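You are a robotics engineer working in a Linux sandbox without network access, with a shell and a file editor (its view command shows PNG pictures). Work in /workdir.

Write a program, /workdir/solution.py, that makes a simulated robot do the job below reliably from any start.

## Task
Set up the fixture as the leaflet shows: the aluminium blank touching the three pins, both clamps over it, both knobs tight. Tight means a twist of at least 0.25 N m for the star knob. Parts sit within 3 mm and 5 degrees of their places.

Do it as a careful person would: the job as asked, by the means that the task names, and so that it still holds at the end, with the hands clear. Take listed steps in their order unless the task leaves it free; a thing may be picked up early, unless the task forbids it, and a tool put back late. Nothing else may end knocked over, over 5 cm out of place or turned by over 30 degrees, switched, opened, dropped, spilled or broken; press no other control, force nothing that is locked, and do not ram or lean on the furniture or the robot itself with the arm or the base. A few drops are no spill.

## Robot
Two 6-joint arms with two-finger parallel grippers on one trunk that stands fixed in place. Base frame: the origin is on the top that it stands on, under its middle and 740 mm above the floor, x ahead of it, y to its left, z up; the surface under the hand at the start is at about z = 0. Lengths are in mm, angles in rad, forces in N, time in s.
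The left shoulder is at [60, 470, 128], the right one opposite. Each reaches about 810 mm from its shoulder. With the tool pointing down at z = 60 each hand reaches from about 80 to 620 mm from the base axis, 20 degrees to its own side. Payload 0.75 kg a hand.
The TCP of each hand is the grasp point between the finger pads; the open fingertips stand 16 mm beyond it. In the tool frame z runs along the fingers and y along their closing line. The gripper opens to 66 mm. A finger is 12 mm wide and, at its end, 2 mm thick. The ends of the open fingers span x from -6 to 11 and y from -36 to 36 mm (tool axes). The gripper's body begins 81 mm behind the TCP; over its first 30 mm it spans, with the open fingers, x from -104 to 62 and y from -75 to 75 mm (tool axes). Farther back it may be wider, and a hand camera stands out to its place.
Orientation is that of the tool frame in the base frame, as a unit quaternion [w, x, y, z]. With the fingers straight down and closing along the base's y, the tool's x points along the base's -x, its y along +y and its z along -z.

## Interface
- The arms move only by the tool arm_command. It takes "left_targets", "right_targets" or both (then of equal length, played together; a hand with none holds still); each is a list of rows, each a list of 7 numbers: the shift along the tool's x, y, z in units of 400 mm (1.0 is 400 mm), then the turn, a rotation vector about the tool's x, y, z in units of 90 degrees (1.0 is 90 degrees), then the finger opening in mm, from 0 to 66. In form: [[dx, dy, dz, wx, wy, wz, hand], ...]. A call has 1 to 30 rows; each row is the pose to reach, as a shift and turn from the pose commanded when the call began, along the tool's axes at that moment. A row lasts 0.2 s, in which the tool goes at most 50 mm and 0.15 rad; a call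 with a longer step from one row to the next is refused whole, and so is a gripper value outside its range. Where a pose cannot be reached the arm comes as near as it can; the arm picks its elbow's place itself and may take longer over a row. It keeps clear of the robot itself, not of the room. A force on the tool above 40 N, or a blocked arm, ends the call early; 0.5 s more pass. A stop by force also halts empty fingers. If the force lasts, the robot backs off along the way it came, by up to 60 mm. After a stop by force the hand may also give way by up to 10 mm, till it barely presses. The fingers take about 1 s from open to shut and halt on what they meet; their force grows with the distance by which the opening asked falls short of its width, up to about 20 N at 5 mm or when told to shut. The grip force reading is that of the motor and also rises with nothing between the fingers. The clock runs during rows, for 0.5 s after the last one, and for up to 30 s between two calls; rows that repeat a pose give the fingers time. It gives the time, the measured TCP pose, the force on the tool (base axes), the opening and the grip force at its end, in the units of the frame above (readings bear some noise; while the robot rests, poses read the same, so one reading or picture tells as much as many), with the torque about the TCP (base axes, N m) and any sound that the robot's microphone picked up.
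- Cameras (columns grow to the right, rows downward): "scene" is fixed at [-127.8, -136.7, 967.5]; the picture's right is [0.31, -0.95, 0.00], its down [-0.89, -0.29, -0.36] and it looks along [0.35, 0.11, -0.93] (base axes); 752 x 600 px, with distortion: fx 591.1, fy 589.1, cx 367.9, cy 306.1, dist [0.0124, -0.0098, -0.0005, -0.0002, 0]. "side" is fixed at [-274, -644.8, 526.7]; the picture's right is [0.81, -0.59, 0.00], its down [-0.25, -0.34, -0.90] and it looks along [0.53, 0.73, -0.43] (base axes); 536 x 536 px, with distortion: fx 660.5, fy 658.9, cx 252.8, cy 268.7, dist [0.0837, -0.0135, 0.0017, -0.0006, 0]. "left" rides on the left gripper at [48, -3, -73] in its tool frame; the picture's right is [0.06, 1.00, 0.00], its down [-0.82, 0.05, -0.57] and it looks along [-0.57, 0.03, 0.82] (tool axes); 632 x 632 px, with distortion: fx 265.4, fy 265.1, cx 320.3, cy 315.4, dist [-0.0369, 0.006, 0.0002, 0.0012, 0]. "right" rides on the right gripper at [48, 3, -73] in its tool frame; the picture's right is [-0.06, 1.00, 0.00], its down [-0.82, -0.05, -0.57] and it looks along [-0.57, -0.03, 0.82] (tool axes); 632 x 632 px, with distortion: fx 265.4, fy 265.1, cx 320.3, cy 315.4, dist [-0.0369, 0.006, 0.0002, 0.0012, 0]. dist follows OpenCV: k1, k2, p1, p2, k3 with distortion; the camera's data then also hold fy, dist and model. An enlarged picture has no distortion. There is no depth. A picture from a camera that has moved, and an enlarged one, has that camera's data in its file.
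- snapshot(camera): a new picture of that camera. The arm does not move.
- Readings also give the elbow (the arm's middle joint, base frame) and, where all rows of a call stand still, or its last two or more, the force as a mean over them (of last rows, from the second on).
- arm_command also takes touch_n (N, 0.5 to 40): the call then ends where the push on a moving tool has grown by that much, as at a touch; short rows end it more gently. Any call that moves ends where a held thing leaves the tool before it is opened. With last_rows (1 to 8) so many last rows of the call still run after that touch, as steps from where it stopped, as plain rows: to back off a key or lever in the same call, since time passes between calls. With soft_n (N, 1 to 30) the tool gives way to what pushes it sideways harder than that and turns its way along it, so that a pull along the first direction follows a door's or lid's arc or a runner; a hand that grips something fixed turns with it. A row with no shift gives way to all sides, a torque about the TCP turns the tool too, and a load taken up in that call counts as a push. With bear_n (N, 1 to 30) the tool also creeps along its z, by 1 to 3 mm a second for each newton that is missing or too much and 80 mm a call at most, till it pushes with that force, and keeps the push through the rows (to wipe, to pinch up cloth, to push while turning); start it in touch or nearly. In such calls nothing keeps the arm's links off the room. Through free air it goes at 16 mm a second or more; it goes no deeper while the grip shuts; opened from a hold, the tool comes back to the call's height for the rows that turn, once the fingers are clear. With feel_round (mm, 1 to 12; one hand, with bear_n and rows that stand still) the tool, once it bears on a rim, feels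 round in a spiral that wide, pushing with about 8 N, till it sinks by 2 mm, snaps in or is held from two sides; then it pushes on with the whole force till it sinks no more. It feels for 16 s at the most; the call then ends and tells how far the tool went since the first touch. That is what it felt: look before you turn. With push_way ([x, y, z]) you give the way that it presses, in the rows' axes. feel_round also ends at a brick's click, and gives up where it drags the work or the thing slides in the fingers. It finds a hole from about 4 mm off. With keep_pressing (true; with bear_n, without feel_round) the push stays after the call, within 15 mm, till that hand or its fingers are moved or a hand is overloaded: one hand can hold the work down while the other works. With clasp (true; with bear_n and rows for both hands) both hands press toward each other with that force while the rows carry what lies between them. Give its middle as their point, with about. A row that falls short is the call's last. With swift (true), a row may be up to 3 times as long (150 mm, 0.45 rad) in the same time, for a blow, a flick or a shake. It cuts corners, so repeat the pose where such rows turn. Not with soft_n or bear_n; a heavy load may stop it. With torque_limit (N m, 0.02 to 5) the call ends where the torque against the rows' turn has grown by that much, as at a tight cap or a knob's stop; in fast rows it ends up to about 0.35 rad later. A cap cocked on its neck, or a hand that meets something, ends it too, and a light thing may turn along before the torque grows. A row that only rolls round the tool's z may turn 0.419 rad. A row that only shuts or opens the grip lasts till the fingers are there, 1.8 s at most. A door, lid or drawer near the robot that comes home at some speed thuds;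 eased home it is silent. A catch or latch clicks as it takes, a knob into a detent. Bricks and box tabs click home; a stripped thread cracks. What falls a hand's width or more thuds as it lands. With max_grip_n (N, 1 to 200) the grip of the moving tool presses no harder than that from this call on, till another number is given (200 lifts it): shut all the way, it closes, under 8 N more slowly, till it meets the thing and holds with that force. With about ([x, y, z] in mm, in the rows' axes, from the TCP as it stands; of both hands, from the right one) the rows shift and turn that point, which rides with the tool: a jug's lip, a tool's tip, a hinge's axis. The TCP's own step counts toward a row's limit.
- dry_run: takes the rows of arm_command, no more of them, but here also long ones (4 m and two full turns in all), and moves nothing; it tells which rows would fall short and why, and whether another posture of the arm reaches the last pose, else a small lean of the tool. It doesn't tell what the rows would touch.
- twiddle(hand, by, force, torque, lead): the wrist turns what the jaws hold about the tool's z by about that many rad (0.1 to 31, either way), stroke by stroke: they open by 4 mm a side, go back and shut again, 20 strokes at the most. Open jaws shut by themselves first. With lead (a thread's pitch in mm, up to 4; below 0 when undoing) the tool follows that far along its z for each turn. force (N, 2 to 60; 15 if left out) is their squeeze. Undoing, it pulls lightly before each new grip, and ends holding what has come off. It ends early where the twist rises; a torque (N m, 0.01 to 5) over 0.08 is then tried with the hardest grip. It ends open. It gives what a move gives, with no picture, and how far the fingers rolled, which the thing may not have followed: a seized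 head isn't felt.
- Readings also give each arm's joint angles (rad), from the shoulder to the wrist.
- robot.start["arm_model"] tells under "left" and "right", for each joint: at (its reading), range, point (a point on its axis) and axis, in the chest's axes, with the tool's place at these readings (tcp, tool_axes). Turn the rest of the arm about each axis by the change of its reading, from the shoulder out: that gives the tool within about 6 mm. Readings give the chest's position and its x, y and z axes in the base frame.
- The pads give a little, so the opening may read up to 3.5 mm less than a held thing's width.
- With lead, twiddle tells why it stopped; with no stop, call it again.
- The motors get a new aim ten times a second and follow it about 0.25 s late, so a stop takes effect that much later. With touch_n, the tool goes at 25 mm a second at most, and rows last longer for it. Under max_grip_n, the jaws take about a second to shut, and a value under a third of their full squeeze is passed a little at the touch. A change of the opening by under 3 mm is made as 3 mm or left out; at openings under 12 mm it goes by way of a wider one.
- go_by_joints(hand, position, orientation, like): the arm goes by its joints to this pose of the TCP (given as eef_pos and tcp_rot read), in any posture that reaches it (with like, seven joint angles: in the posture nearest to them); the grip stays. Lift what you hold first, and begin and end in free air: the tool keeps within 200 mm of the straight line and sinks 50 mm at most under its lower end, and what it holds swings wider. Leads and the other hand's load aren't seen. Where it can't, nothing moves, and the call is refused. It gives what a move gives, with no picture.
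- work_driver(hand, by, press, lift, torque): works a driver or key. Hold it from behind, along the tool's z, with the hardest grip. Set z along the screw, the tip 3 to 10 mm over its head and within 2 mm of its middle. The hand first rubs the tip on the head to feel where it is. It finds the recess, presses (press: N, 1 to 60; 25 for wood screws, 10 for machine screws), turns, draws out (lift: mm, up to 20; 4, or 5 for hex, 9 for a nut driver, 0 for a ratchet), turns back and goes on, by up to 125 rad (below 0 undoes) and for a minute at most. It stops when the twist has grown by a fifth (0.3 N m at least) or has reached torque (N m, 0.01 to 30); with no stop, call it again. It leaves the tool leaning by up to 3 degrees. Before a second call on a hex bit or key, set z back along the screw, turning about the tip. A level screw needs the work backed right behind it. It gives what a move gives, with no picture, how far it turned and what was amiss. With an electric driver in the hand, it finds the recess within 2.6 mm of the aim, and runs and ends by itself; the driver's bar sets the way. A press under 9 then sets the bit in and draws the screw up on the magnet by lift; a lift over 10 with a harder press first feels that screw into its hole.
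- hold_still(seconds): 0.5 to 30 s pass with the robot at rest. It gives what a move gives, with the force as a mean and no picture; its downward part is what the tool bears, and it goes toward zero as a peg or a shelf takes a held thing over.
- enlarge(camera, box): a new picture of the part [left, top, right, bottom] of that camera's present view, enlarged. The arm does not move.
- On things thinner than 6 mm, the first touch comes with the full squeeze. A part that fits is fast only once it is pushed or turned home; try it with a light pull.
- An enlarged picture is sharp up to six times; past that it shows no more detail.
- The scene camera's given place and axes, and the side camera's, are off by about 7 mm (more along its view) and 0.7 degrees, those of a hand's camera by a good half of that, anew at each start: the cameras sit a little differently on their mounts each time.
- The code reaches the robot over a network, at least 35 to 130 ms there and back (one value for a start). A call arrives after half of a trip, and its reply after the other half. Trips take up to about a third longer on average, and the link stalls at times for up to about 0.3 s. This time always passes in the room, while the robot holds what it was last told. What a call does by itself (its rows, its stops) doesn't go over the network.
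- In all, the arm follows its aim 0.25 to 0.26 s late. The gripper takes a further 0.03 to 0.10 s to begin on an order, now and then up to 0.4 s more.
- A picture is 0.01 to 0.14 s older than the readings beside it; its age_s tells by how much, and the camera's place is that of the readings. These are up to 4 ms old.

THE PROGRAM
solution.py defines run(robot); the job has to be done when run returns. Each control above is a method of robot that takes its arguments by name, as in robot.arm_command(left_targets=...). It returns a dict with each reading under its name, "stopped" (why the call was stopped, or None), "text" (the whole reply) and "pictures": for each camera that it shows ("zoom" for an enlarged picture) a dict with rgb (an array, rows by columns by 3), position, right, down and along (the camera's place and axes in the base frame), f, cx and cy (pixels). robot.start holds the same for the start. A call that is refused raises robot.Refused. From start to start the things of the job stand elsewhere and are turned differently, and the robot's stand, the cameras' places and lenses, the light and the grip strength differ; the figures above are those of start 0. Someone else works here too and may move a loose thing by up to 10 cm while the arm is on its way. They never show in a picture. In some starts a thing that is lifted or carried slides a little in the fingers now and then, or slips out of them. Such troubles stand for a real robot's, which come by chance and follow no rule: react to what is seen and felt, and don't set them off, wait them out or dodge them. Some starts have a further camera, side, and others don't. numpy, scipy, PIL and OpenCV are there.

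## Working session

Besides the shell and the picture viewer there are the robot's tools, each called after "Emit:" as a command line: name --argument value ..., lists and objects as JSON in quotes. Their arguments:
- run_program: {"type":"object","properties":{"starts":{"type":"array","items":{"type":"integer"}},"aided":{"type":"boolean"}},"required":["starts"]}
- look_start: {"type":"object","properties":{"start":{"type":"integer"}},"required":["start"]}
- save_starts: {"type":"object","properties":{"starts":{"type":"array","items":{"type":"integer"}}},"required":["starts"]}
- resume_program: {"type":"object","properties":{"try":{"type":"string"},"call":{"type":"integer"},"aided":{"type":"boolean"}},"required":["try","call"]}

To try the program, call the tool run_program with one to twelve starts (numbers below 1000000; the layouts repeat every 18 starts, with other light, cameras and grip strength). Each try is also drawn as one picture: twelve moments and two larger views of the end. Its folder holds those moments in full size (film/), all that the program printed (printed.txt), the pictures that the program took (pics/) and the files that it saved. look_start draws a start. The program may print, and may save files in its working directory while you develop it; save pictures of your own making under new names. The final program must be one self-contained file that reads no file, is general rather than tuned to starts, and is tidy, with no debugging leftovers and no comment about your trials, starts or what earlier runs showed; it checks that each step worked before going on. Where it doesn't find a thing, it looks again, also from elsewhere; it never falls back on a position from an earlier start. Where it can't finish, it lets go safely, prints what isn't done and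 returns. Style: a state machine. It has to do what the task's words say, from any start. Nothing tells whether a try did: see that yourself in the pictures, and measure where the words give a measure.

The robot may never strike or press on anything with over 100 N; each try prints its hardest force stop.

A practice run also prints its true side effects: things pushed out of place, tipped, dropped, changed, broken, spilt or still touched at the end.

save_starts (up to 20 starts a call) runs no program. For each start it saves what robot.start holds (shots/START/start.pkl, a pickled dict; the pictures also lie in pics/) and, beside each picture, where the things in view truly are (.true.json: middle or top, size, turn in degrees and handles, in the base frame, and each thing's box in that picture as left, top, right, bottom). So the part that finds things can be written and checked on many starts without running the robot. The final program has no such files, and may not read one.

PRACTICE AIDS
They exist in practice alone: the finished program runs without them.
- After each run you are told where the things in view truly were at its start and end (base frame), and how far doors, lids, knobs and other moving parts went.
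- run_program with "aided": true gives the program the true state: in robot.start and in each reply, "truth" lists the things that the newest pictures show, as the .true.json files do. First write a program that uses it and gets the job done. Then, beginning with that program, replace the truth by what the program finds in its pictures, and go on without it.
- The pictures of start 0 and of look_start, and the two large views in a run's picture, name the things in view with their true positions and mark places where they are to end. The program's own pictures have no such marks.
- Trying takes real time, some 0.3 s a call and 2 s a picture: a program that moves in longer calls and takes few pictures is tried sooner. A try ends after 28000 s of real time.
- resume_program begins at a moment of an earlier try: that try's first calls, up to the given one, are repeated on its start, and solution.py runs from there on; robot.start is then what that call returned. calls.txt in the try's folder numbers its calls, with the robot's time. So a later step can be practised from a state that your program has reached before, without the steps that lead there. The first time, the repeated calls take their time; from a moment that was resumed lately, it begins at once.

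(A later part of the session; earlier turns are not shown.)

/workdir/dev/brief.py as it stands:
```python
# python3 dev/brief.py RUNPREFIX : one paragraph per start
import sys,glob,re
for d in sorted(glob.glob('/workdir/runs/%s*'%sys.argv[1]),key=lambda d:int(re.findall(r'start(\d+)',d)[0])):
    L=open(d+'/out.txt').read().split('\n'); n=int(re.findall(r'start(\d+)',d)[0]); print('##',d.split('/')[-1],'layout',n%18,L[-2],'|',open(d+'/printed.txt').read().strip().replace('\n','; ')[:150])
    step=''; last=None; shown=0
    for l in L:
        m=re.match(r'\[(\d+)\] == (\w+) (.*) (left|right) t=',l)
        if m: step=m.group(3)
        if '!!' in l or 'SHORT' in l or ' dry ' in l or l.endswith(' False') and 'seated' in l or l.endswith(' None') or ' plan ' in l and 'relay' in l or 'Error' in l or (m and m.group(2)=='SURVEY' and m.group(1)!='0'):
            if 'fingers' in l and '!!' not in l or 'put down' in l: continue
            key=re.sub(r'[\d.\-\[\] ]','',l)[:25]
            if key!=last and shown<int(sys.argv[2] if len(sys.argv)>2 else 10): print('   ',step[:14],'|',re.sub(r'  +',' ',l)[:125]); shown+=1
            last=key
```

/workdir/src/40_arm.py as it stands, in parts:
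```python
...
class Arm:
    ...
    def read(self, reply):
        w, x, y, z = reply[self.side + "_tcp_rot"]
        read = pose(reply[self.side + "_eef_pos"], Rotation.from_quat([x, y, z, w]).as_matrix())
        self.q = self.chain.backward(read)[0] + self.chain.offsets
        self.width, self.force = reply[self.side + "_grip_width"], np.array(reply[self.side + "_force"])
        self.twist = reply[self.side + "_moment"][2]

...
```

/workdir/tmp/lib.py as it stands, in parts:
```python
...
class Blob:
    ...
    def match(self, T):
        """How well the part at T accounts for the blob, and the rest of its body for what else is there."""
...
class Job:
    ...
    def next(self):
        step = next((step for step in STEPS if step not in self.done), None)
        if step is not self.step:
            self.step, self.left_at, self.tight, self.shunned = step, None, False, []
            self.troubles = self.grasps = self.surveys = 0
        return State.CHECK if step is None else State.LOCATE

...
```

Emit:
run_program --starts '[7,3,6,14,16,5]'

```text
start 7: the program ran to its end; ended at 405 s after 269 calls; force stops 0; side effects: fx pin0 on the floor; picture: runs/020_start7/film.png
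truly, at the start (base frame, mm): fixture plate middle [363.0, 76.0, 32.0], turned 170.0 degrees; locating pin middle [190.0, 315.0, 19.0], turned -108.0 degrees; locating pin middle [433.0, 224.0, 19.0], turned -82.0 degrees; locating pin middle [421.0, 274.0, 19.0], turned 108.0 degrees; aluminium blank middle [338.0, 290.0, 10.0], turned -63.0 degrees; strap clamp middle [135.0, 129.0, 7.0], turned 174.0 degrees; strap clamp middle [346.0, -176.0, 12.0], turned -89.0 degrees; star knob middle [323.0, -211.0, 11.0], turned -179.0 degrees; star knob middle [369.0, -267.0, 11.0], turned -158.0 degrees; clamp rest middle [362.0, -109.0, 14.0], turned -75.0 degrees; pin rack middle [248.0, 260.0, 9.0], turned -90.0 degrees; fixture leaflet middle [623.0, -2.0, 133.0], turned -92.0 degrees; brass thumb nut middle [328.0, 480.0, 8.0], turned -90.0 degrees; flanged bush middle [248.0, 480.0, 11.0], turned -90.0 degrees
truly, at the end (base frame, mm): fixture plate middle [363.0, 76.0, 32.0], turned 170.0 degrees; locating pin middle [-62.0, 298.0, -732.0], turned -123.0 degrees; locating pin middle [340.0, 35.0, 22.0], turned -145.0 degrees; locating pin middle [399.0, 24.0, 22.0], turned -171.0 degrees; aluminium blank middle [338.0, 290.0, 10.0], turned -63.0 degrees; strap clamp middle [135.0, 129.0, 7.0], turned 174.0 degrees; strap clamp middle [346.0, -176.0, 12.0], turned -89.0 degrees; star knob middle [323.0, -211.0, 11.0], turned -179.0 degrees; star knob middle [369.0, -267.0, 11.0], turned -158.0 degrees; flanged bush middle [248.0, 480.0, 11.0], turned -90.0 degrees; brass thumb nut middle [328.0, 480.0, 8.0], turned -90.0 degrees; steel roller middle [268.0, 561.0, 20.0], turned -90.0 degrees; brass thumb nut middle [338.0, 545.0, 8.0], turned -90.0 degrees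; steel roller middle [268.0, 597.0, 20.0], turned -90.0 degrees; steel roller middle [228.0, 597.0, 20.0], turned -90.0 degrees; steel roller middle [268.0, 633.0, 20.0], turned -90.0 degrees
Not done: pin in B1 (the plate or the part was not found)
Not done: blank against the pins
Not done: clamp on D3
Not done: clamp on B6
Not done: knob tight on D3
Not done: knob tight on B6

start 3: the program ran to its end; ended at 1177 s after 815 calls; force stops 0; side effects: none; picture: runs/020_start3/film.png
truly, at the start (base frame, mm): fixture plate middle [243.0, -62.0, 32.0], turned -174.0 degrees; locating pin middle [297.0, 112.0, 19.0], turned -20.0 degrees; locating pin middle [192.0, 145.0, 19.0], turned -39.0 degrees; locating pin middle [309.0, 54.0, 19.0], turned -157.0 degrees; aluminium blank middle [397.0, 159.0, 10.0], turned 77.0 degrees; strap clamp middle [361.0, -275.0, 7.0], turned 68.0 degrees; strap clamp middle [154.0, -223.0, 12.0], turned 77.0 degrees; star knob middle [432.0, -95.0, 11.0], turned 104.0 degrees; star knob middle [441.0, -211.0, 11.0], turned -84.0 degrees; pin rack middle [248.0, 160.0, 9.0], turned -90.0 degrees; clamp rest middle [201.0, -233.0, 14.0], turned -116.0 degrees; fixture leaflet middle [591.0, -137.0, 133.0], turned -86.0 degrees; brass thumb nut middle [328.0, 380.0, 8.0], turned -90.0 degrees; flanged bush middle [248.0, 380.0, 11.0], turned -90.0 degrees; brass thumb nut middle [338.0, 445.0, 8.0], turned -90.0 degrees; steel roller middle [268.0, 461.0, 20.0], turned -90.0 degrees
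truly, at the end (base frame, mm): fixture plate middle [243.0, -62.0, 32.0], turned -174.0 degrees; locating pin middle [292.0, -102.0, 22.0], turned -94.0 degrees; locating pin middle [319.0, -69.0, 22.0], turned 111.0 degrees; locating pin middle [233.0, -109.0, 22.0], turned 88.0 degrees; aluminium blank middle [257.0, -72.0, 26.0], turned -174.0 degrees; strap clamp middle [255.0, -26.0, 32.0], turned -174.0 degrees; strap clamp middle [181.0, -83.0, 32.0], turned -84.0 degrees; star knob middle [170.0, -85.0, 59.0], turned 48.0 degrees; star knob middle [253.0, -16.0, 59.0], turned 145.0 degrees; steel roller middle [268.0, 461.0, 20.0], turned -90.0 degrees; steel roller middle [268.0, 497.0, 20.0], turned -90.0 degrees; steel roller middle [228.0, 461.0, 20.0], turned -90.0 degrees; steel roller middle [228.0, 497.0, 20.0], turned -90.0 degrees; steel roller middle [268.0, 533.0, 20.0], turned -90.0 degrees; steel roller middle [228.0, 533.0, 20.0], turned -90.0 degrees; steel roller middle [268.0, 569.0, 20.0], turned -90.0 degrees

start 6: the program ran to its end; ended at 897 s after 577 calls; force stops 0; side effects: none; picture: runs/020_start6/film.png
truly, at the start (base frame, mm): fixture plate middle [288.0, 50.0, 32.0], turned -90.0 degrees; locating pin middle [306.0, 363.0, 19.0], turned -41.0 degrees; locating pin middle [127.0, 125.0, 19.0], turned 119.0 degrees; locating pin middle [134.0, -57.0, 19.0], turned 60.0 degrees; aluminium blank middle [468.0, 321.0, 10.0], turned -8.0 degrees; strap clamp middle [415.0, 10.0, 7.0], turned 123.0 degrees; strap clamp middle [418.0, -195.0, 7.0], turned -3.0 degrees; star knob middle [334.0, 198.0, 11.0], turned 177.0 degrees; star knob middle [423.0, -106.0, 11.0], turned 5.0 degrees; clamp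 rest middle [275.0, -145.0, 14.0], turned -90.0 degrees; pin rack middle [248.0, 260.0, 9.0], turned -90.0 degrees; fixture leaflet middle [598.0, 20.0, 133.0], turned -90.0 degrees; brass thumb nut middle [328.0, 480.0, 8.0], turned -90.0 degrees; flanged bush middle [248.0, 480.0, 11.0], turned -90.0 degrees; brass thumb nut middle [338.0, 545.0, 8.0], turned -90.0 degrees; steel roller middle [268.0, 561.0, 20.0], turned -90.0 degrees
truly, at the end (base frame, mm): fixture plate middle [288.0, 50.0, 32.0], turned -90.0 degrees; locating pin middle [333.0, 35.0, 22.0], turned -50.0 degrees; locating pin middle [303.0, 125.0, 22.0], turned -146.0 degrees; locating pin middle [333.0, 95.0, 22.0], turned -131.0 degrees; aluminium blank middle [299.0, 63.0, 26.0], turned 90.0 degrees; strap clamp middle [255.0, 65.0, 32.0], turned -90.0 degrees; strap clamp middle [303.0, -13.0, 32.0], turned -1.0 degrees; star knob middle [243.0, 65.0, 59.0], turned 108.0 degrees; star knob middle [303.0, -25.0, 59.0], turned -166.0 degrees; flanged bush middle [248.0, 480.0, 11.0], turned -90.0 degrees; brass thumb nut middle [328.0, 480.0, 8.0], turned -90.0 degrees; steel roller middle [268.0, 561.0, 20.0], turned -90.0 degrees; steel roller middle [228.0, 561.0, 20.0], turned -90.0 degrees; brass thumb nut middle [338.0, 545.0, 8.0], turned -90.0 degrees; steel roller middle [268.0, 597.0, 20.0], turned -90.0 degrees; steel roller middle [228.0, 597.0, 20.0], turned -90.0 degrees

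start 14: the program ran to its end; ended at 785 s after 558 calls; force stops 0; side effects: none; picture: runs/020_start14/film.png
truly, at the start (base frame, mm): fixture plate middle [207.0, -54.0, 32.0], turned 79.0 degrees; locating pin middle [185.0, 179.0, 19.0], turned -155.0 degrees; locating pin middle [76.0, -49.0, 19.0], turned -167.0 degrees; locating pin middle [466.0, 49.0, 19.0], turned -106.0 degrees; aluminium blank middle [104.0, 235.0, 10.0], turned 92.0 degrees; strap clamp middle [330.0, -350.0, 7.0], turned 170.0 degrees; strap clamp middle [416.0, -436.0, 7.0], turned -171.0 degrees; star knob middle [394.0, 17.0, 11.0], turned -18.0 degrees; star knob middle [466.0, -281.0, 11.0], turned 93.0 degrees; pin rack middle [248.0, 160.0, 9.0], turned -90.0 degrees; fixture leaflet middle [590.0, -4.0, 133.0], turned -91.0 degrees; clamp rest middle [363.0, -262.0, 14.0], turned -99.0 degrees; flanged bush middle [248.0, 380.0, 11.0], turned -90.0 degrees; brass thumb nut middle [328.0, 380.0, 8.0], turned -90.0 degrees
truly, at the end (base frame, mm): fixture plate middle [207.0, -54.0, 32.0], turned 79.0 degrees; locating pin middle [178.0, -125.0, 22.0], turned 114.0 degrees; locating pin middle [165.0, -31.0, 22.0], turned -103.0 degrees; locating pin middle [154.0, -90.0, 22.0], turned -163.0 degrees; aluminium blank middle [193.0, -65.0, 26.0], turned 79.0 degrees; strap clamp middle [326.0, -349.0, 7.0], turned 176.0 degrees; strap clamp middle [337.0, -322.0, 15.0], turned -100.0 degrees; star knob middle [394.0, 17.0, 11.0], turned -18.0 degrees; star knob middle [466.0, -281.0, 11.0], turned 93.0 degrees; steel roller middle [268.0, 461.0, 20.0], turned -90.0 degrees; steel roller middle [268.0, 497.0, 20.0], turned -90.0 degrees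; steel roller middle [228.0, 461.0, 20.0], turned -90.0 degrees; steel roller middle [228.0, 497.0, 20.0], turned -90.0 degrees; steel roller middle [268.0, 533.0, 20.0], turned -90.0 degrees; steel roller middle [228.0, 533.0, 20.0], turned -90.0 degrees; steel roller middle [268.0, 569.0, 20.0], turned -90.0 degrees
Not done: clamp on D3 (the plate or the part was not found)
Not done: clamp on B6
Not done: knob tight on D3
Not done: knob tight on B6

start 16: the program ran to its end; ended at 877 s after 582 calls; force stops 0; side effects: none; picture: runs/020_start16/film.png
truly, at the start (base frame, mm): fixture plate middle [288.0, 100.0, 32.0], turned -90.0 degrees; locating pin middle [494.0, 397.0, 19.0], turned -98.0 degrees; locating pin middle [217.0, 426.0, 19.0], turned 108.0 degrees; locating pin middle [120.0, 137.0, 19.0], turned 12.0 degrees; aluminium blank middle [380.0, 337.0, 10.0], turned -177.0 degrees; strap clamp middle [426.0, 157.0, 7.0], turned -165.0 degrees; strap clamp middle [322.0, -100.0, 15.0], turned -47.0 degrees; star knob middle [402.0, 5.0, 11.0], turned -174.0 degrees; star knob middle [130.0, -7.0, 11.0], turned -159.0 degrees; clamp rest middle [332.0, -121.0, 14.0], turned -112.0 degrees; brass thumb nut middle [328.0, 530.0, 8.0], turned -90.0 degrees; flanged bush middle [248.0, 530.0, 11.0], turned -90.0 degrees; pin rack middle [248.0, 310.0, 9.0], turned -90.0 degrees; fixture leaflet middle [569.0, 30.0, 133.0], turned -89.0 degrees; brass thumb nut middle [338.0, 595.0, 8.0], turned -90.0 degrees; steel roller middle [268.0, 611.0, 20.0], turned -90.0 degrees
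truly, at the end (base frame, mm): fixture plate middle [288.0, 100.0, 32.0], turned -90.0 degrees; locating pin middle [333.0, 85.0, 22.0], turned -76.0 degrees; locating pin middle [333.0, 145.0, 22.0], turned -172.0 degrees; locating pin middle [303.0, 175.0, 22.0], turned 147.0 degrees; aluminium blank middle [299.0, 114.0, 26.0], turned -90.0 degrees; strap clamp middle [254.0, 115.0, 32.0], turned -90.0 degrees; strap clamp middle [303.0, 37.0, 32.0], turned 0.0 degrees; star knob middle [243.0, 115.0, 59.0], turned -177.0 degrees; star knob middle [303.0, 25.0, 59.0], turned 108.0 degrees; flanged bush middle [248.0, 530.0, 11.0], turned -90.0 degrees; brass thumb nut middle [328.0, 530.0, 8.0], turned -90.0 degrees; steel roller middle [268.0, 611.0, 20.0], turned -90.0 degrees; steel roller middle [228.0, 611.0, 20.0], turned -90.0 degrees; brass thumb nut middle [338.0, 595.0, 8.0], turned -90.0 degrees; steel roller middle [268.0, 647.0, 20.0], turned -90.0 degrees; steel roller middle [228.0, 647.0, 20.0], turned -90.0 degrees

start 5: the program ran to its end; ended at 1202 s after 821 calls; force stops 0; side effects: none; picture: runs/020_start5/film.png
truly, at the start (base frame, mm): fixture plate middle [223.0, -57.0, 32.0], turned -43.0 degrees; locating pin middle [250.0, 237.0, 19.0], turned -115.0 degrees; locating pin middle [259.0, 142.0, 19.0], turned 137.0 degrees; locating pin middle [279.0, 200.0, 19.0], turned 8.0 degrees; aluminium blank middle [365.0, 181.0, 10.0], turned -168.0 degrees; strap clamp middle [371.0, -401.0, 7.0], turned -2.0 degrees; strap clamp middle [149.0, -274.0, 11.0], turned -113.0 degrees; star knob middle [404.0, -187.0, 11.0], turned 103.0 degrees; star knob middle [357.0, -274.0, 11.0], turned 17.0 degrees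; pin rack middle [198.0, 160.0, 9.0], turned -90.0 degrees; fixture leaflet middle [573.0, -18.0, 133.0], turned -93.0 degrees; clamp rest middle [225.0, -245.0, 14.0], turned -90.0 degrees; brass thumb nut middle [278.0, 380.0, 8.0], turned -90.0 degrees; flanged bush middle [198.0, 380.0, 11.0], turned -90.0 degrees; brass thumb nut middle [288.0, 445.0, 8.0], turned -90.0 degrees
truly, at the end (base frame, mm): fixture plate middle [223.0, -57.0, 32.0], turned -43.0 degrees; locating pin middle [178.0, 5.0, 22.0], turned 58.0 degrees; locating pin middle [221.0, 7.0, 22.0], turned -166.0 degrees; locating pin middle [265.0, -34.0, 22.0], turned 55.0 degrees; aluminium blank middle [221.0, -39.0, 26.0], turned -43.0 degrees; strap clamp middle [189.0, -71.0, 32.0], turned -42.0 degrees; strap clamp middle [280.0, -89.0, 32.0], turned 47.0 degrees; star knob middle [288.0, -97.0, 59.0], turned 116.0 degrees; star knob middle [181.0, -80.0, 59.0], turned 125.0 degrees; steel roller middle [218.0, 461.0, 20.0], turned -90.0 degrees; steel roller middle [218.0, 497.0, 20.0], turned -90.0 degrees; brass thumb nut middle [288.0, 445.0, 8.0], turned -90.0 degrees; brass thumb nut middle [288.0, 510.0, 8.0], turned -90.0 degrees; steel roller middle [218.0, 533.0, 20.0], turned -90.0 degrees; steel roller middle [178.0, 461.0, 20.0], turned -90.0 degrees; steel roller middle [178.0, 497.0, 20.0], turned -90.0 degrees
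```

```bash
cd /workdir; python3 dev/brief.py 020 16
```

```text
## 020_start3 layout 3 [815] cpu 47 | 
    pin in A4 | [101] dry right hand would fall short: row 5, 6, 7 (row 5: the arm would meet the other arm; short by 31.0 mm and 0.052 rad; 
    pin in B1 | [284] !! Trouble the part does not go into its place
    pin in B1 | [312] plan left relay w 16 o 38 c 2 tilt 32 at [213.5 64.1 19.1] q [ 1. 0.7 1.4 -0.5 1.6 -1.2] effort 6.0
    clamp on B6 | [511] plan right relay w 24 o 46 c 4 tilt 19 at [ 126.2 -216. 23.2] q [ 1.6 0. 2.4 -0.4 0.9 -1. ] effort 2.7
## 020_start5 layout 5 [821] cpu 62 | 
    clamp on B6 | [292] plan right relay w 24 o 46 c 4 tilt 2 at [ 119.1 -263.3 37.9] q [ 1.2 -0.2 2.5 0.1 0.8 -1.5] effort 5.3
    clamp on B6 | [368] seated clamp on B6 0.66 share 0.92 [-1.4 -1.1 0.8 -0.8 1.3 5.5] z 0.8 False
    knob tight on  | [539] !! Trouble the part is not where it was
    knob tight on  | [557] plan left relay w 38 o 60 c 0 tilt 0 at [193.9 82.3 26.8] q [ 1.2 0.3 1.8 -0.1 1. 0.3] effort 2.0
    knob tight on  | [560] !! Trouble the part is not where it was
    knob tight on  | [568] plan left relay w 38 o 60 c 0 tilt 2 at [194.1 90.9 27.1] q [ 1.2 0.3 1.9 -0.1 0.9 -2.8] effort 2.5
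    knob tight on  | [572] !! Trouble the part is not where it was
    knob tight on  | [579] dry right hand would fall short: row 6, 7 (row 6: the arm would meet the other arm; short by 95.0 mm and 0.175 rad; no 
    knob tight on  | [580] plan right relay w 38 o 60 c 0 tilt 16 at [192.7 86.7 27.6] q [ 1.3 0.7 1.2 0.1 0.9 -0.3] effort 1.1
    knob tight on  | [584] !! Trouble the part is not where it was
    knob tight on  | [592] dry right hand would fall short: row 6, 7 (row 6: the arm would meet the other arm; short by 115.0 mm and 0.209 rad; no
    knob tight on  | [593] plan right relay w 38 o 60 c 0 tilt 1 at [193.5 82.8 27.1] q [1.3 0.9 0.8 0. 1.4 2.9] effort 2.2
    knob tight on  | [598] !! Trouble the part is not where it was
    knob tight on  | [609] plan left relay w 38 o 60 c 0 tilt 28 at [193.1 85.2 27.1] q [ 1.3 0.6 1.4 0. 1.6 -2.9] effort 3.7
    knob tight on  | [613] !! Trouble the part is not where it was
    knob tight on  | [621] plan left relay w 38 o 60 c 0 tilt 26 at [195.2 78.6 31.5] q [ 1.1 0.6 1.4 -0.3 1.6 0.5] effort 3.0
## 020_start6 layout 6 [577] cpu 35 | 
    clamp on D3 | [230] !! Trouble the fingers came down on something
    knob tight on  | [573] seated knob tight on B6 0.32 share 0.01 [-0.1 -0.4 -3.2 0.1 -0. 1.2] z 28.8 False
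## 020_start7 layout 7 [269] cpu 25 | Not done: pin in B1 (the plate or the part was not found); Not done: blank against the pins; Not done: clamp on D3; Not done: clamp on B6; Not done: k
    pin in B1 | [157] !! Stopped stopped in row 7 (left hand): the held thing left the tool; the commanded pose is now the measured one
    pin in B1 | [163] == SURVEY pin in B1 left t=246
    pin in B1 | [181] == SURVEY pin in B1 right t=277
    pin in B1 | [211] == SURVEY pin in B1 left t=320
## 020_start14 layout 14 [558] cpu 49 | Not done: clamp on D3 (the plate or the part was not found); Not done: clamp on B6; Not done: knob tight on D3; Not done: knob tight on B6
    pin in A4 | [98] dry right hand would fall short: row 6, 7 (row 6: the arm would meet the other arm; short by 92.0 mm and 0.087 rad; no c
    pin in A4 | [189] !! Trouble the part does not go into its place
    pin in A4 | [210] plan right relay w 16 o 25 c 0 tilt 33 at [ 359.5 -168.9 19.1] q [0.6 0.6 1.5 0.5 1.4 1.3] effort 3.5
    blank against  | [342] plan left relay w 52 o 61 c 4 tilt 29 at [107.9 200.4 19.7] q [1.4 0.3 2. 0.1 1.4 0.1] effort 5.7
    blank against  | [354] !! Trouble the fingers came down on something
    clamp on D3 | [416] plan right relay w 24 o 46 c 4 tilt 11 at [ 407.1 -412.9 33.1] q [ 0.3 0.2 2. -0.2 0.9 -1.3] effort 0.8
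    clamp on D3 | [434] !! Stopped stopped in row 7 (right hand): the held thing left the tool; the commanded pose is now the measured one
    clamp on D3 | [448] == SURVEY clamp on D3 right t=624
## 020_start16 layout 16 [582] cpu 36 | 
    clamp on D3 | [227] plan left relay w 24 o 46 c 0 tilt 26 at [427.3 158.8 25.7] q [ 0.6 0.4 1.8 -0.5 0.7 -1.9] effort 2.2
    knob tight on  | [361] dry left hand would fall short: row 6, 7 (row 6: the arm would meet the other arm; short by 99.0 mm and 0.436 rad; no c
```

```bash
cd /workdir && awk -F'[][]' '$2>=136 && $2<=165' runs/020_start7/out.txt | cut -c1-170; sed -n 1,186p src/20_things.py
```

```text
[139]  parts pin [('upright', 187, 315, 24, 0.76, '')]
[139] == GRASP pin in B1 left t=211
[140]  plan left direct w 16 o 38 c 0 tilt 15 at [186.2 315.2  36.4] q [ 0.7 -0.1  2.5 -0.2  1.   2.6] effort 1.0
[143]  parts pin [('upright', 188, 315, 25, 0.61, '')]
[144]  settle 1 [-1.   0.6 -0.4]
[152]  press 8 [ 0.   0.5 -0.6] strain 0.0 F [0.7 0.4 2.8]
[152]  settle 0 [0.  0.5 0.4]
[155]  load 0.93 [-0.1 -1.  -0.5  0.4 -0.5 -0.1] vs plan [ 0.2 -0.2 -0.5  0.3 -0.7  0.1] w 14.8
[155] == SEAT pin in B1 left t=236
[157] STOPPED stopped in row 7 (left hand): the held thing left the tool; the commanded pose is now the measured one
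[157] !! Stopped stopped in row 7 (left hand): the held thing left the tool; the commanded pose is now the measured one
[157] == RECOVER pin in B1 left t=239
[159] == NEXT pin in B1 left t=242
[159] == LOCATE pin in B1 left t=242
[163]  parts pin []
[163] == LOCATE pin in B1 left t=246
[163] == SURVEY pin in B1 left t=246
# ---------------------------------------------------------------- the things of the job
# The plate's frame lies in the middle of its top face: x runs from column 1 to 6, y from row D to A.

PLATE_HALF = np.array([102.0, 73.0])
PLATE_HEIGHT = 16.0
STUD_HEIGHT = 48.0
SHANK = 13.0
BLANK_HALF = np.array([54.0, 26.0, 10.0])
CLAMP_HEIGHT = 32.0
KNOB_HEIGHT = 22.0
THREAD_START = 39.0                                 # a knob slides down its stud to this height
THREAD_LEAD = 1.25
OPEN = 66.0
PINCH = np.array([4.0, 0, 10])                      # the point of the tool that is laid on a part

LIGHT = np.array([0.33, 0.34, 0.33])                # weights of red, green and blue
DARK = np.array([0.0, -0.3, -0.7])
GOLD = np.array([0.6, 0.4, -1])
WARM = np.array([1.0, 0, -1])
GREEN = np.array([-1.0, 2, -1])


def hole(name):
    return np.array([30.0 * int(name[1]) - 105, 45 - 30.0 * "ABCD".index(name[0]), 0])


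PIN_HOLES = ("A2", "A4", "B1")
STUDS = {"D3": 90 * DEG, "B6": 180 * DEG}           # with the way that the clamp's nose points
HOLES = np.array([hole(row + column) for row in "ABCD" for column in "123456" if row + column not in STUDS])
LABELS = np.array([hole("A" + column) + 19.5 * Y for column in "123456"]
                  + [hole(row + "1") - 18 * X for row in "ABCD"])
BLANK_SEAT = pose((hole("B1")[0] + 8 + BLANK_HALF[0], hole("A2")[1] - 8 - BLANK_HALF[1], BLANK_HALF[2]))


class Grip:
    """A way to hold a part. `held` is the part's pose in the tool frame; `cost` marks a makeshift."""

    def __init__(self, held, width, seats, cost):
        self.held, self.width, self.seats, self.cost = held, width, seats, cost
        self.opening, self.release = min(OPEN, width + 22), width + 9

    def fits(self, width):
        """Whether fingers that read this width can be holding the part so."""
        return self.width - 4.5 < width < self.width + 3.5


def grips(point, across, width, seating=-1, cost=0, pinch=PINCH):
    """The grips across one direction of a part, all round it. Those within `seating` degrees can seat it."""
    result = []
    for y, lean in itertools.product((across, -across), range(-165, 181, 15)):
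        z = turn(across * lean * DEG) @ (Y if across[2] else -Z)
        rotation = np.array([np.cross(y, z), y, z]).T
        result.append(Grip(inverse(pose(point - rotation @ pinch, rotation)), width, abs(lean) <= seating, cost))
    return result


class Kind:
    """A kind of thing.

    shown: the piece that stands out in a picture; shade: tells its pixels from their tones;
    colour: the weights that make its edge; rims: loops on it, with the weights that drop towards their middle;
    symmetry: how many turns about z leave it the same; rests: for each way in which it can lie,
    what is up then, and how often it has to be turned over from there.
    """

    def __init__(self, stacks, shown, colour, shade=None, rims=(), symmetry=1, rests=(), holds=()):
        self.body, self.shown, self.colour, self.shade = Solid(*stacks), Solid(*shown), np.array(colour), shade
        self.rims, self.spins, self.grips = [(loop[::-1], drop) for loop, drop in rims], spins(symmetry), holds
        self.middle = (self.shown.corners.min(0) + self.shown.corners.max(0)) / 2
        self.radius = length(self.body.corners - self.middle).max()
        self.rests, self.turnovers = {}, {}
        for rest, (top, self.turnovers[rest]) in dict(rests).items():
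            rotation = swing(np.array(top, float), Z) if top[2] > -1 else turn(Y * math.pi)
            lowest = (self.body.corners @ rotation[2]).min()
            self.rests[rest] = pose([*-(rotation @ self.middle)[:2], -lowest], rotation)


def star(inset, z):
    angles = np.arange(48) * math.pi / 24
    radii = 16.6 + 2.4 * np.cos(6 * angles) - inset
    return np.c_[radii * np.cos(angles), radii * np.sin(angles), np.full(48, float(z))]


def strap(inset, z):
    side = np.array([[-24 + inset, 12 - inset], [32, 12 - inset], [46 - inset, 7 - 0.7 * inset]])
    return np.c_[np.r_[side * [1, -1], side[::-1]], np.full(6, float(z))]


def slab(z):
    corners = [[1, 1], [-1, 1], [-1, -1], [1, -1]] * (PLATE_HALF - 6)
    arcs = ring(6, z, 12)
    return np.concatenate([arcs[np.arange(3 * k, 3 * k + 4) % 12] + [*c, 0] for k, c in enumerate(corners)])


def is_gold(light, warm, green):
    return (warm > 0.3) & (green > 0.28 * warm + 0.03 - 0.5 * np.clip(light - 0.3, 0, 0.2))


def is_silver(light, warm, green):
    return (light > -0.15) & (warm > 0.13) & (warm < 0.5) & (abs(green) < 0.15)


def is_red(light, warm, green):
    return (green < -0.35) & (warm > 0.45)


def is_black(light, warm, green):
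    return ((1.5 * warm - light > 0.72) | (warm > 0.17)) & (light < -0.05) & (warm < 0.5) & (abs(green) < 0.17)


def is_table(light, warm, green):
    return (warm < 0.14) & (abs(green) < 0.14) & (1.5 * warm - light < 0.8)


PIN_HEAD = rod((8, SHANK), (8, 35.5), (6.5, 37))
PIN = Kind([rod((4, 0), (5, 1), (5, SHANK)), PIN_HEAD], [PIN_HEAD], GOLD, is_gold,
           rims=[(PIN_HEAD[1], -GOLD)], symmetry=24, rests={"upright": (Z, 0), "side": (X, 1)},
           holds=grips(27 * Z, Y, 16, seating=15) + grips(18 * Z, Y, 16, cost=2) + grips(33 * Z, Y, 16, cost=2)
           + grips(6 * Z, Y, 10, cost=4) + grips(18.5 * Z, Z, 37, cost=4))

BLANK = Kind([box(-54, 54, -26, 26, -10, 10)], [box(-54, 54, -26, 26, 9.7, 9.8)], (1, 0, 0), is_silver, symmetry=2,
             rests={"upright": (Z, 0)},
             holds=grips(5 * Z, Y, 52, seating=15) + [
                 grip for x in (-25, 25) for grip in grips(np.array([x, 0, 3]), Y, 52, cost=4)])

CLAMP_PARTS = [box(-24, -14, -12, 12, 0, 20),
               [strap(0.6, 20), strap(0, 20.6), strap(0, 31.4), strap(0.6, CLAMP_HEIGHT)]]
CLAMP = Kind(CLAMP_PARTS, CLAMP_PARTS, (1, -0.6, -0.4), is_red,
             rests={"upright": ((-20, 0, 59.4), 0), "level": (Z, 0.3), "heel": (X, 1),
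                    "left": (Y, 2), "right": (-Y, 2), "back": (-Z, 2)},
             holds=grips(np.array([8, 0, 28]), Y, 24, seating=15) + grips(np.array([14, 0, 26]), Z, 12)
             + [grip for x in (-17, 26) for grip in grips(np.array([x, 0, 26]), Y, 24, cost=4)]
             + grips(np.array([-19, 0, 16]), Z, 32, cost=4))

KNOB_STAR = [star(1, 10), star(0, 11), star(0, 21), star(1, KNOB_HEIGHT)]
KNOB = Kind([rod((10, 0), (10, 10)), KNOB_STAR], [KNOB_STAR], DARK, is_black,
            rims=[(ring(4.5, 21), LIGHT), (ring(4.5, 1)[::-1], LIGHT)], symmetry=6,
            rests={"upright": (Z, 0), "side": (Y, 1), "leaning": ((0, 10.5, 6.5), 1), "back": (-Z, 2)},
            holds=grips(17 * Z, Y, 33, seating=0, pinch=10 * Z) + grips(16 * Z, X, 38))
SCREWING = next(grip for grip in KNOB.grips if grip.seats)

PLATE_SLAB = [slab(-PLATE_HEIGHT), slab(-0.8), slab(0) * [*(1 - 0.8 / PLATE_HALF), 1]]
PLATE = Kind([PLATE_SLAB], [PLATE_SLAB], DARK, rims=[(ring(5.2, -0.6, 16) + place, LIGHT) for place in HOLES])
STUD_RODS = Solid(*[[loop + hole(name) for loop in rod((4, 0), (4, STUD_HEIGHT))] for name in STUDS])


class Step:
    """A step of the leaflet. The seats are the part's poses on the plate that do equally well.

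    The part's tip meets its mate `entry` mm over the seat. The part sits well if none of its probes
    lies more than `slack` mm aside.
    """

    def __init__(self, name, kind, seat, variants, entry, tip, probes, slack):
        self.name, self.kind, self.entry, self.slack = name, kind, entry, slack
        self.seats = [seat @ spin for spin in spins(variants)]
        self.tip, self.probes = np.array(tip, float), np.array(probes, float)

    def sits_well(self, seat, T, slack=None):
        misses = carry(T, self.probes) - carry(seat, self.probes)
        return length(misses[:, :2]).max() < (slack or self.slack) and abs(misses[:, 2].mean()) < 3


STEPS = (
    [Step("pin in " + name, PIN, pose(hole(name) - SHANK * Z), 18, SHANK, (0, 0, 0), [25 * Z], 2.2)
     for name in PIN_HOLES]
    + [Step("blank against the pins", BLANK, BLANK_SEAT, 2, 24, (0, 0, -10), BLANK.shown.corners, 1.1)]
    + [Step("clamp on " + name, CLAMP, level(*hole(name), yaw), 1, STUD_HEIGHT - 20, 20 * Z,
            [(-24, 0, CLAMP_HEIGHT), (46, 0, CLAMP_HEIGHT)], 2.5)
       for name, yaw in STUDS.items()]
    + [Step("knob tight on " + name, KNOB, pose(hole(name) + THREAD_START * Z), 12, STUD_HEIGHT - THREAD_START,
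            (0, 0, 0), [16 * Z], 2.5) for name in STUDS])

# A finger from its root to its tip, in the tool frame: z, least and most x, and how far its inner
# and its outer face stand out from the opening.
FINGER = np.array([[-70, -20, 20, 8.0, 26.0], [-52, -25, 26, 7.0, 25.5], [-45, -26, 29.5, 6.4, 25.5],
                   [-36, -21, 27, 5.5, 24.5], [-29, -18.2, 18.2, 4.8, 21.9], [16, -0.4, 9.4, -0.1, 1.3]])
# The rail, the camera, the bracket opposite to it, and the wrist.
GRIPPER = Solid(box(-40, 40, -75, 75, -111, -81), box(36, 62, -16, 16, -90, -62),
                box(-104, -35, -30, 30, -150, -81), box(-40, 40, -40, 40, -240, -111))


def fingers(opening):
    half = opening / 2
    return Solid([oblong(x0, x1, half + inner, half + outer, z) for z, x0, x1, inner, outer in FINGER],
                 [oblong(x0, x1, -half - outer, -half - inner, z) for z, x0, x1, inner, outer in FINGER])
```

View /workdir/runs/020_start7/film.png

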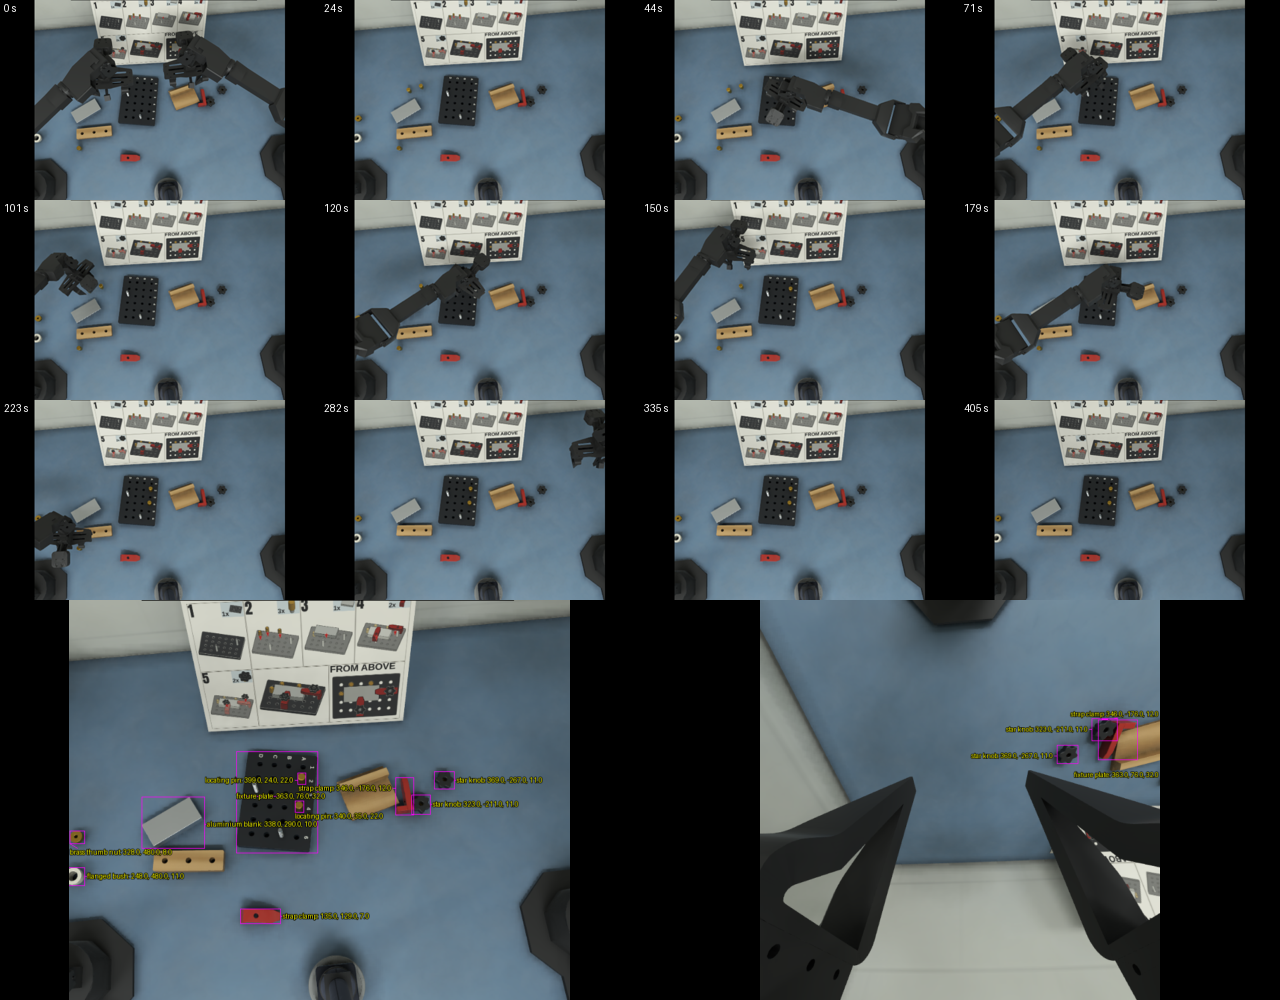

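```bash
cd /workdir && cat > tmp/slips.py <<'E'
import pickle,glob,re,sys,numpy as np
np.set_printoptions(precision=0,suppress=True,linewidth=200)
for d in sorted(glob.glob('runs/0*')):
    try: T=open(d+'/out.txt').read().split('\n')
    except: continue
    step=''
    for i,l in enumerate(T):
        m=re.match(r'\[(\d+)\] == (\w+) (.*) (left|right) t=',l)
        if m: step=m.group(3); st=m.group(2); side=m.group(4)
        if 'STOPPED' in l and 'left the tool' in l or '!!' in l and 'slipped' in l:
            n=int(re.match(r'\[(\d+)',l).group(1)); L=pickle.load(open(d+'/log.pkl','rb'))
            side='left' if 'left hand' in l else 'right' if 'right hand' in l else side
            P=[np.array(L[k][2][side+'_eef_pos']) for k in range(max(n-4,0),n+1) if side+'_eef_pos' in L[k][2]]
            nxt=next((x for x in T[i:] if ' parts ' in x and '[(' in x),'')
            print(d[5:],n,step,st,l[l.index(']')+2:][:28],'from',P[-2],'at',P[-1],'|',nxt[:90])
E
python3 tmp/slips.py; awk -F'[][]' '$2>=405 && $2<=452' runs/020_start14/out.txt | cut -c1-170
```

```text
[408] == VERIFY blank against the pins left t=576
[409]  plate 0.82 300 [-0.2  0.9 -0.3  0.   0.2  0. ]
[409]  seated blank against the pins 1.00 share 1.00 [-0.3 -0.4 -0.5 -0.1 -0.1 -0.1] z 9.5 True
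[409] == NEXT blank against the pins left t=576
[409] == LOCATE clamp on D3 left t=576
[409]  parts clamp []
[409]  parts clamp []
[409]  parts clamp []
[409]  parts clamp []
[409]  parts clamp [('upright', 327, -354, 7, 0.88, '')]
[409]  parts clamp [('upright', 412, -442, 7, 0.9, ''), ('upright', 326, -355, 6, 0.85, '')]
[409]  parts clamp [('upright', 412, -442, 7, 0.88, ''), ('upright', 327, -354, 7, 0.88, '')]
[409]  parts clamp [('upright', 412, -442, 7, 0.89, ''), ('upright', 327, -354, 6, 0.87, '')]
[414]  parts clamp [('upright', 412, -442, 6, 0.92, '')]
[414] == GRASP clamp on D3 right t=586
[416]  put down (array([ 245.5, -240. ,   -4.5]), array([-0.3,  0. ,  0.9]))
[416]  plan right relay w 24 o 46 c 4 tilt 11 at [ 407.1 -412.9   33.1] q [ 0.3  0.2  2.  -0.2  0.9 -1.3] effort 0.8
[419]  parts clamp [('upright', 413, -442, 6, 0.95, '')]
[420]  settle 1 [ 0.4  0.9 -0.3]
[429]  press 9 [-0.1  0.1 -1. ] strain 0.0 F [ 0.6 -0.8  2.8]
[429]  settle 0 [-0.1  0.1 -0. ]
[432]  load 0.88 [ 0.1  0.5  0.2 -0.  -0.  -0.4] vs plan [ 1.1 -0.1 -0.3  0.   0.3 -0.3] w 23.7
[432] == RELAY clamp on D3 right t=609
[433]  put down (array([ 245.5, -240. ,   -4.5]), array([-0.3,  0. ,  0.9]))
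[434] STOPPED stopped in row 7 (right hand): the held thing left the tool; the commanded pose is now the measured one
[434] !! Stopped stopped in row 7 (right hand): the held thing left the tool; the commanded pose is now the measured one
[434] == RECOVER clamp on D3 right t=612
[436] == NEXT clamp on D3 right t=614
[436] == LOCATE clamp on D3 right t=614
[440]  parts clamp [('level', 330, -350, 16, 0.46, '')]
[440] == LOCATE clamp on D3 right t=618
[444]  parts clamp [('level', 329, -349, 16, 0.43, '')]
[444] == LOCATE clamp on D3 right t=621
[448]  parts clamp [('level', 330, -345, 16, 0.42, '')]
[448] == LOCATE clamp on D3 right t=624
[448] == SURVEY clamp on D3 right t=624
[451]  plate 0.70 313 [-0.5 -1.8  0.3 -0.3  0.3  0.1]Traceback (most recent call last):
  File "/workdir/tmp/slips.py", line 15, in <module>
    print(d[5:],n,step,st,l[l.index(']')+2:][:28],'from',P[-2],'at',P[-1],'|',nxt[:90])
                       ^^
NameError: name 'st' is not defined. Did you mean: 'set'?
```

```bash
cd /workdir && sed -i "s/^    step=''/    step=st=side=''/" tmp/slips.py && python3 tmp/slips.py 2>&1 | tail -20; ls runs/020_start14/n04[3-5]*; cat src/52_parts.py; cat tmp/grid.py
```

```text
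006_start4 48   STOPPED stopped in row 6 (le from [164.   2.  29.] at [163.   4.  84.] | 
017_start13 120 pin in A4 SEAT STOPPED stopped in row 9 (le from [421. 204.  68.] at [374.  50.  95.] | [126]  parts pin [('side', 349, 76, 6, 0.88, '')]
018_start14 538 pin in A2 GRASP STOPPED stopped in row 6 (ri from [368. -74.  23.] at [367. -76.  57.] | [544]  parts pin [('upright', 469, 42, 24, 0.87, ''), ('side', 336, -84, 7, 0.81, '')]
020_start14 434 clamp on D3 RELAY STOPPED stopped in row 7 (ri from [ 408. -406.   69.] at [ 375. -364.  104.] | [440]  parts clamp [('level', 330, -350, 16, 0.46, '')]
020_start7 157 pin in B1 SEAT STOPPED stopped in row 7 (le from [187. 311.  76.] at [245. 247. 104.] | [207]  parts pin [('side', 325, 480, 8, 0.61, '')]
runs/020_start14/n0432_load.jpg
runs/020_start14/n0440_find.jpg
runs/020_start14/n0444_find.jpg
runs/020_start14/n0448_find.jpg
# ---------------------------------------------------------------- finding the parts

WORK_AREA = np.array([[-20, -560], [620, 560]])
ON_FLOOR = spread(10, 1.5, 1.5, 12)                 # what is unknown of a part that lies as its rest has it,
PROPPED = spread(10, 8, 15, 12)                     # and of one that may lie on something else


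class Find:
    """A part as it was seen: how it rests, where, how free that pose is, and how well it matched."""

    def __init__(self, kind, rest, T, sigma, score):
        self.kind, self.rest, self.pose, self.sigma, self.score = kind, rest, T, sigma, score
        self.place = carry(T, kind.middle)


class Blob:
    """A patch of a part's colour, in a window of the picture."""

    def __init__(self, view, kind, mask):
        self.view, self.kind, self.middle = view, kind, np.array([columns.mean(), rows.mean()])
        self.scale = view.scale(view.ground(self.middle, 15))
        margin = math.ceil(kind.radius * self.scale) + 4
        self.corner = np.array([columns.min(), rows.min()]) - margin
        window = np.s_[rows.min():rows.max() + 2 * margin + 1, columns.min():columns.max() + 2 * margin + 1]
        self.mask, self.open = np.pad(mask, margin)[window], np.pad(view.hidden == 0, margin)[window]
        self.tones = np.stack([np.pad(tone, margin)[window] for tone in view.tones], -1)

    def cover(self, solid, T):
        """The silhouette in the window, less the half pixel all round that painting adds."""
        pixels = self.view.project(carry(T, solid.corners)) - self.corner - 0.5
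        painted = solid.paint(np.zeros(self.mask.shape, np.uint8), pixels, self.view.eye(T))
        return cv2.erode(painted, np.ones((2, 2), np.uint8)) > 0

    def centred(self, T):
        """T, shifted along the floor till the part's silhouette has its middle on the blob's."""
        for _ in range(2):
            rows, columns = np.nonzero(self.cover(self.kind.shown, T) & self.open)
            if len(rows):
                z, middle = carry(T, self.kind.middle)[2], self.corner + [columns.mean(), rows.mean()]
                T = shifted(T, self.view.ground(self.middle, z) - self.view.ground(middle, z))
        return T

    def match(self, T):
        """How well the part at T accounts for the blob, and the rest of its body for what else is there."""
        whole, body = self.cover(self.kind.shown, T), self.cover(self.kind.body, T)
        shown, rest = whole & self.open, body & ~whole & self.open
        core = shown & (cv2.erode(whole.astype(np.uint8), disc(CELL)) > 0)
        score = (shown & self.mask).sum() / max((core | self.mask & (whole | ~body)).sum(), 1)
        around = self.open & ~body & ~self.mask
        if rest.any() and around.any():
            light, warm, _ = (self.tones[rest] - np.median(self.tones[around], 0)).T
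            score -= 0.5 * ((abs(warm) < 0.1) & (abs(light) < 0.5)).sum() / body.sum()
        return score * (shown.sum() / max(whole.sum(), 1)) ** 0.25

    def alone(self):
        """Whether there is only the table round the blob."""
        gap = cv2.distanceTransform((~self.mask).astype(np.uint8), cv2.DIST_L2, 3)
        rim = self.open & (gap > 3) & (gap < 3 + 4 * self.scale)
        return is_table(*self.tones[rim].T).sum() > 0.8 * rim.sum()

    def bored(self):
        """Whether there is a dark hole in the blob."""
        inner = cv2.erode(self.mask.astype(np.uint8), np.ones((5, 5), np.uint8)) > 0
        light = self.tones[inner][:, 0]
        return len(light) > 0 and (light < min(np.median(light) - 0.9, -1.3)).mean() > 0.015

    def refine(self, rest, T, sigma, floor):
        """Fits the part to its edges. Lying otherwise than upright, or otherwise than on the floor, counts against it."""
        kind = self.kind
        seen = fit(self.view, kind, T, sigma, (5, 3, 1.5, 0.8, 0.5), pivot=kind.middle)
        gap = carry(seen.pose, kind.body.corners)[:, 2].min() - floor
        oddness = (0.03 * min(kind.turnovers[rest], 1) + 0.05 * (sigma is PROPPED)
                   + 0.03 * max(-gap - 2.5, 0) + 0.006 * max(gap - 2.5, 0) + 0.02 * max(gap - 20, 0))
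        return Find(kind, rest, seen.pose, sigma, self.match(seen.pose) * (0.7 + 0.3 * seen.score) - oddness)

    def identify(self, floor):
        """The likeliest way for the part to lie there."""
        kind, guesses = self.kind, []
        x, y, _ = self.view.ground(self.middle, floor + 15)
        for rest, stance in kind.rests.items():
            period = 360 // len(kind.spins) if abs(stance[2, 2]) > 0.999 else 360
            poses = [self.centred(level(x, y, floor, yaw * DEG) @ stance) for yaw in range(0, period, 15)]
            guesses += sorted(((self.match(T), rest, T) for T in poses), key=lambda guess: -guess[0])[:2]
        guesses.sort(key=lambda guess: -guess[0])
        sigmas = [ON_FLOOR] if self.alone() else [ON_FLOOR, PROPPED]
        return max((self.refine(rest, T, sigma, floor) for match, rest, T in guesses if match > guesses[0][0] - 0.15
                    for sigma in sigmas), key=lambda find: find.score)


def find_parts(view, kind, floor, near=None, within=math.inf):
    """The parts of that kind in the view, the plainest first. `floor` tells the height under a place."""
    mask = (kind.shade(*view.tones) & (view.hidden == 0)).astype(np.uint8)
    mask = cv2.morphologyEx(mask, cv2.MORPH_OPEN, np.ones((3, 3), np.uint8))
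    mask = cv2.morphologyEx(mask, cv2.MORPH_CLOSE, np.ones((3, 3), np.uint8))
    usual = np.prod(np.sort(np.ptp(kind.shown.corners, axis=0))[1:])
    count, labels, stats, middles = cv2.connectedComponentsWithStats(mask)
    finds = []
    for k in range(1, count):
        place = view.ground(middles[k], 15)
        area = stats[k, cv2.CC_STAT_AREA] / view.scale(place) ** 2
        if (0.25 < area / usual < 2.2 and ((place[:2] > WORK_AREA[0]) & (place[:2] < WORK_AREA[1])).all()
                and (near is None or length((place - near)[:2]) < within)):
            outlines = cv2.findContours((labels == k).astype(np.uint8), cv2.RETR_EXTERNAL, cv2.CHAIN_APPROX_NONE)[0]
            outlines = [cv2.convexHull(outlines[0])] if kind is PIN else outlines
            filled = cv2.drawContours(np.zeros_like(mask), outlines, -1, 1, cv2.FILLED) > 0
            blob = Blob(view, kind, filled & (view.hidden == 0))
            if not (kind is PIN and blob.bored()):
                finds.append(blob.identify(floor(place)))
    return sorted(finds, key=lambda find: -find.score)


def coloured_share(view, kind, T, shade):
    """The share of the part's silhouette that has that shade; NaN if hardly any of it shows."""
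    shown = (cv2.erode(view.silhouette(kind.shown, T), np.ones((5, 5), np.uint8)) > 0) & (view.hidden == 0)
    return shade(*view.tones)[shown].mean() if shown.sum() > 30 else math.nan
import sys, cv2, numpy as np
def grid(files,out,cols=2,size=None):
    ims=[cv2.imread(f) if isinstance(f,str) else f for f in files]
    if size: ims=[cv2.resize(i,None,fx=size/max(i.shape[:2]),fy=size/max(i.shape[:2]),interpolation=cv2.INTER_AREA) for i in ims]
    h=max(i.shape[0] for i in ims);w=max(i.shape[1] for i in ims)
    rows=(len(ims)+cols-1)//cols
    o=np.zeros((rows*h,cols*w,3),np.uint8)
    for k,i in enumerate(ims):
        i=i.copy()
        if isinstance(files[k],str): cv2.putText(i,files[k].split('/')[-1][:-4],(5,18),0,0.55,(0,255,255),2)
        o[k//cols*h:k//cols*h+i.shape[0],k%cols*w:k%cols*w+i.shape[1]]=i
    cv2.imwrite(out,o)
if __name__=='__main__':
    grid(sys.argv[4:],sys.argv[1],int(sys.argv[2]),int(sys.argv[3]) or None)
```

```bash
cd /workdir && python3 tmp/grid.py tmp/g.png 2 620 runs/020_start14/n0432_load.jpg runs/020_start14/n0440_find.jpg runs/020_start14/n0444_find.jpg runs/020_start14/n0448_find.jpg
```

```text
(no output)
```

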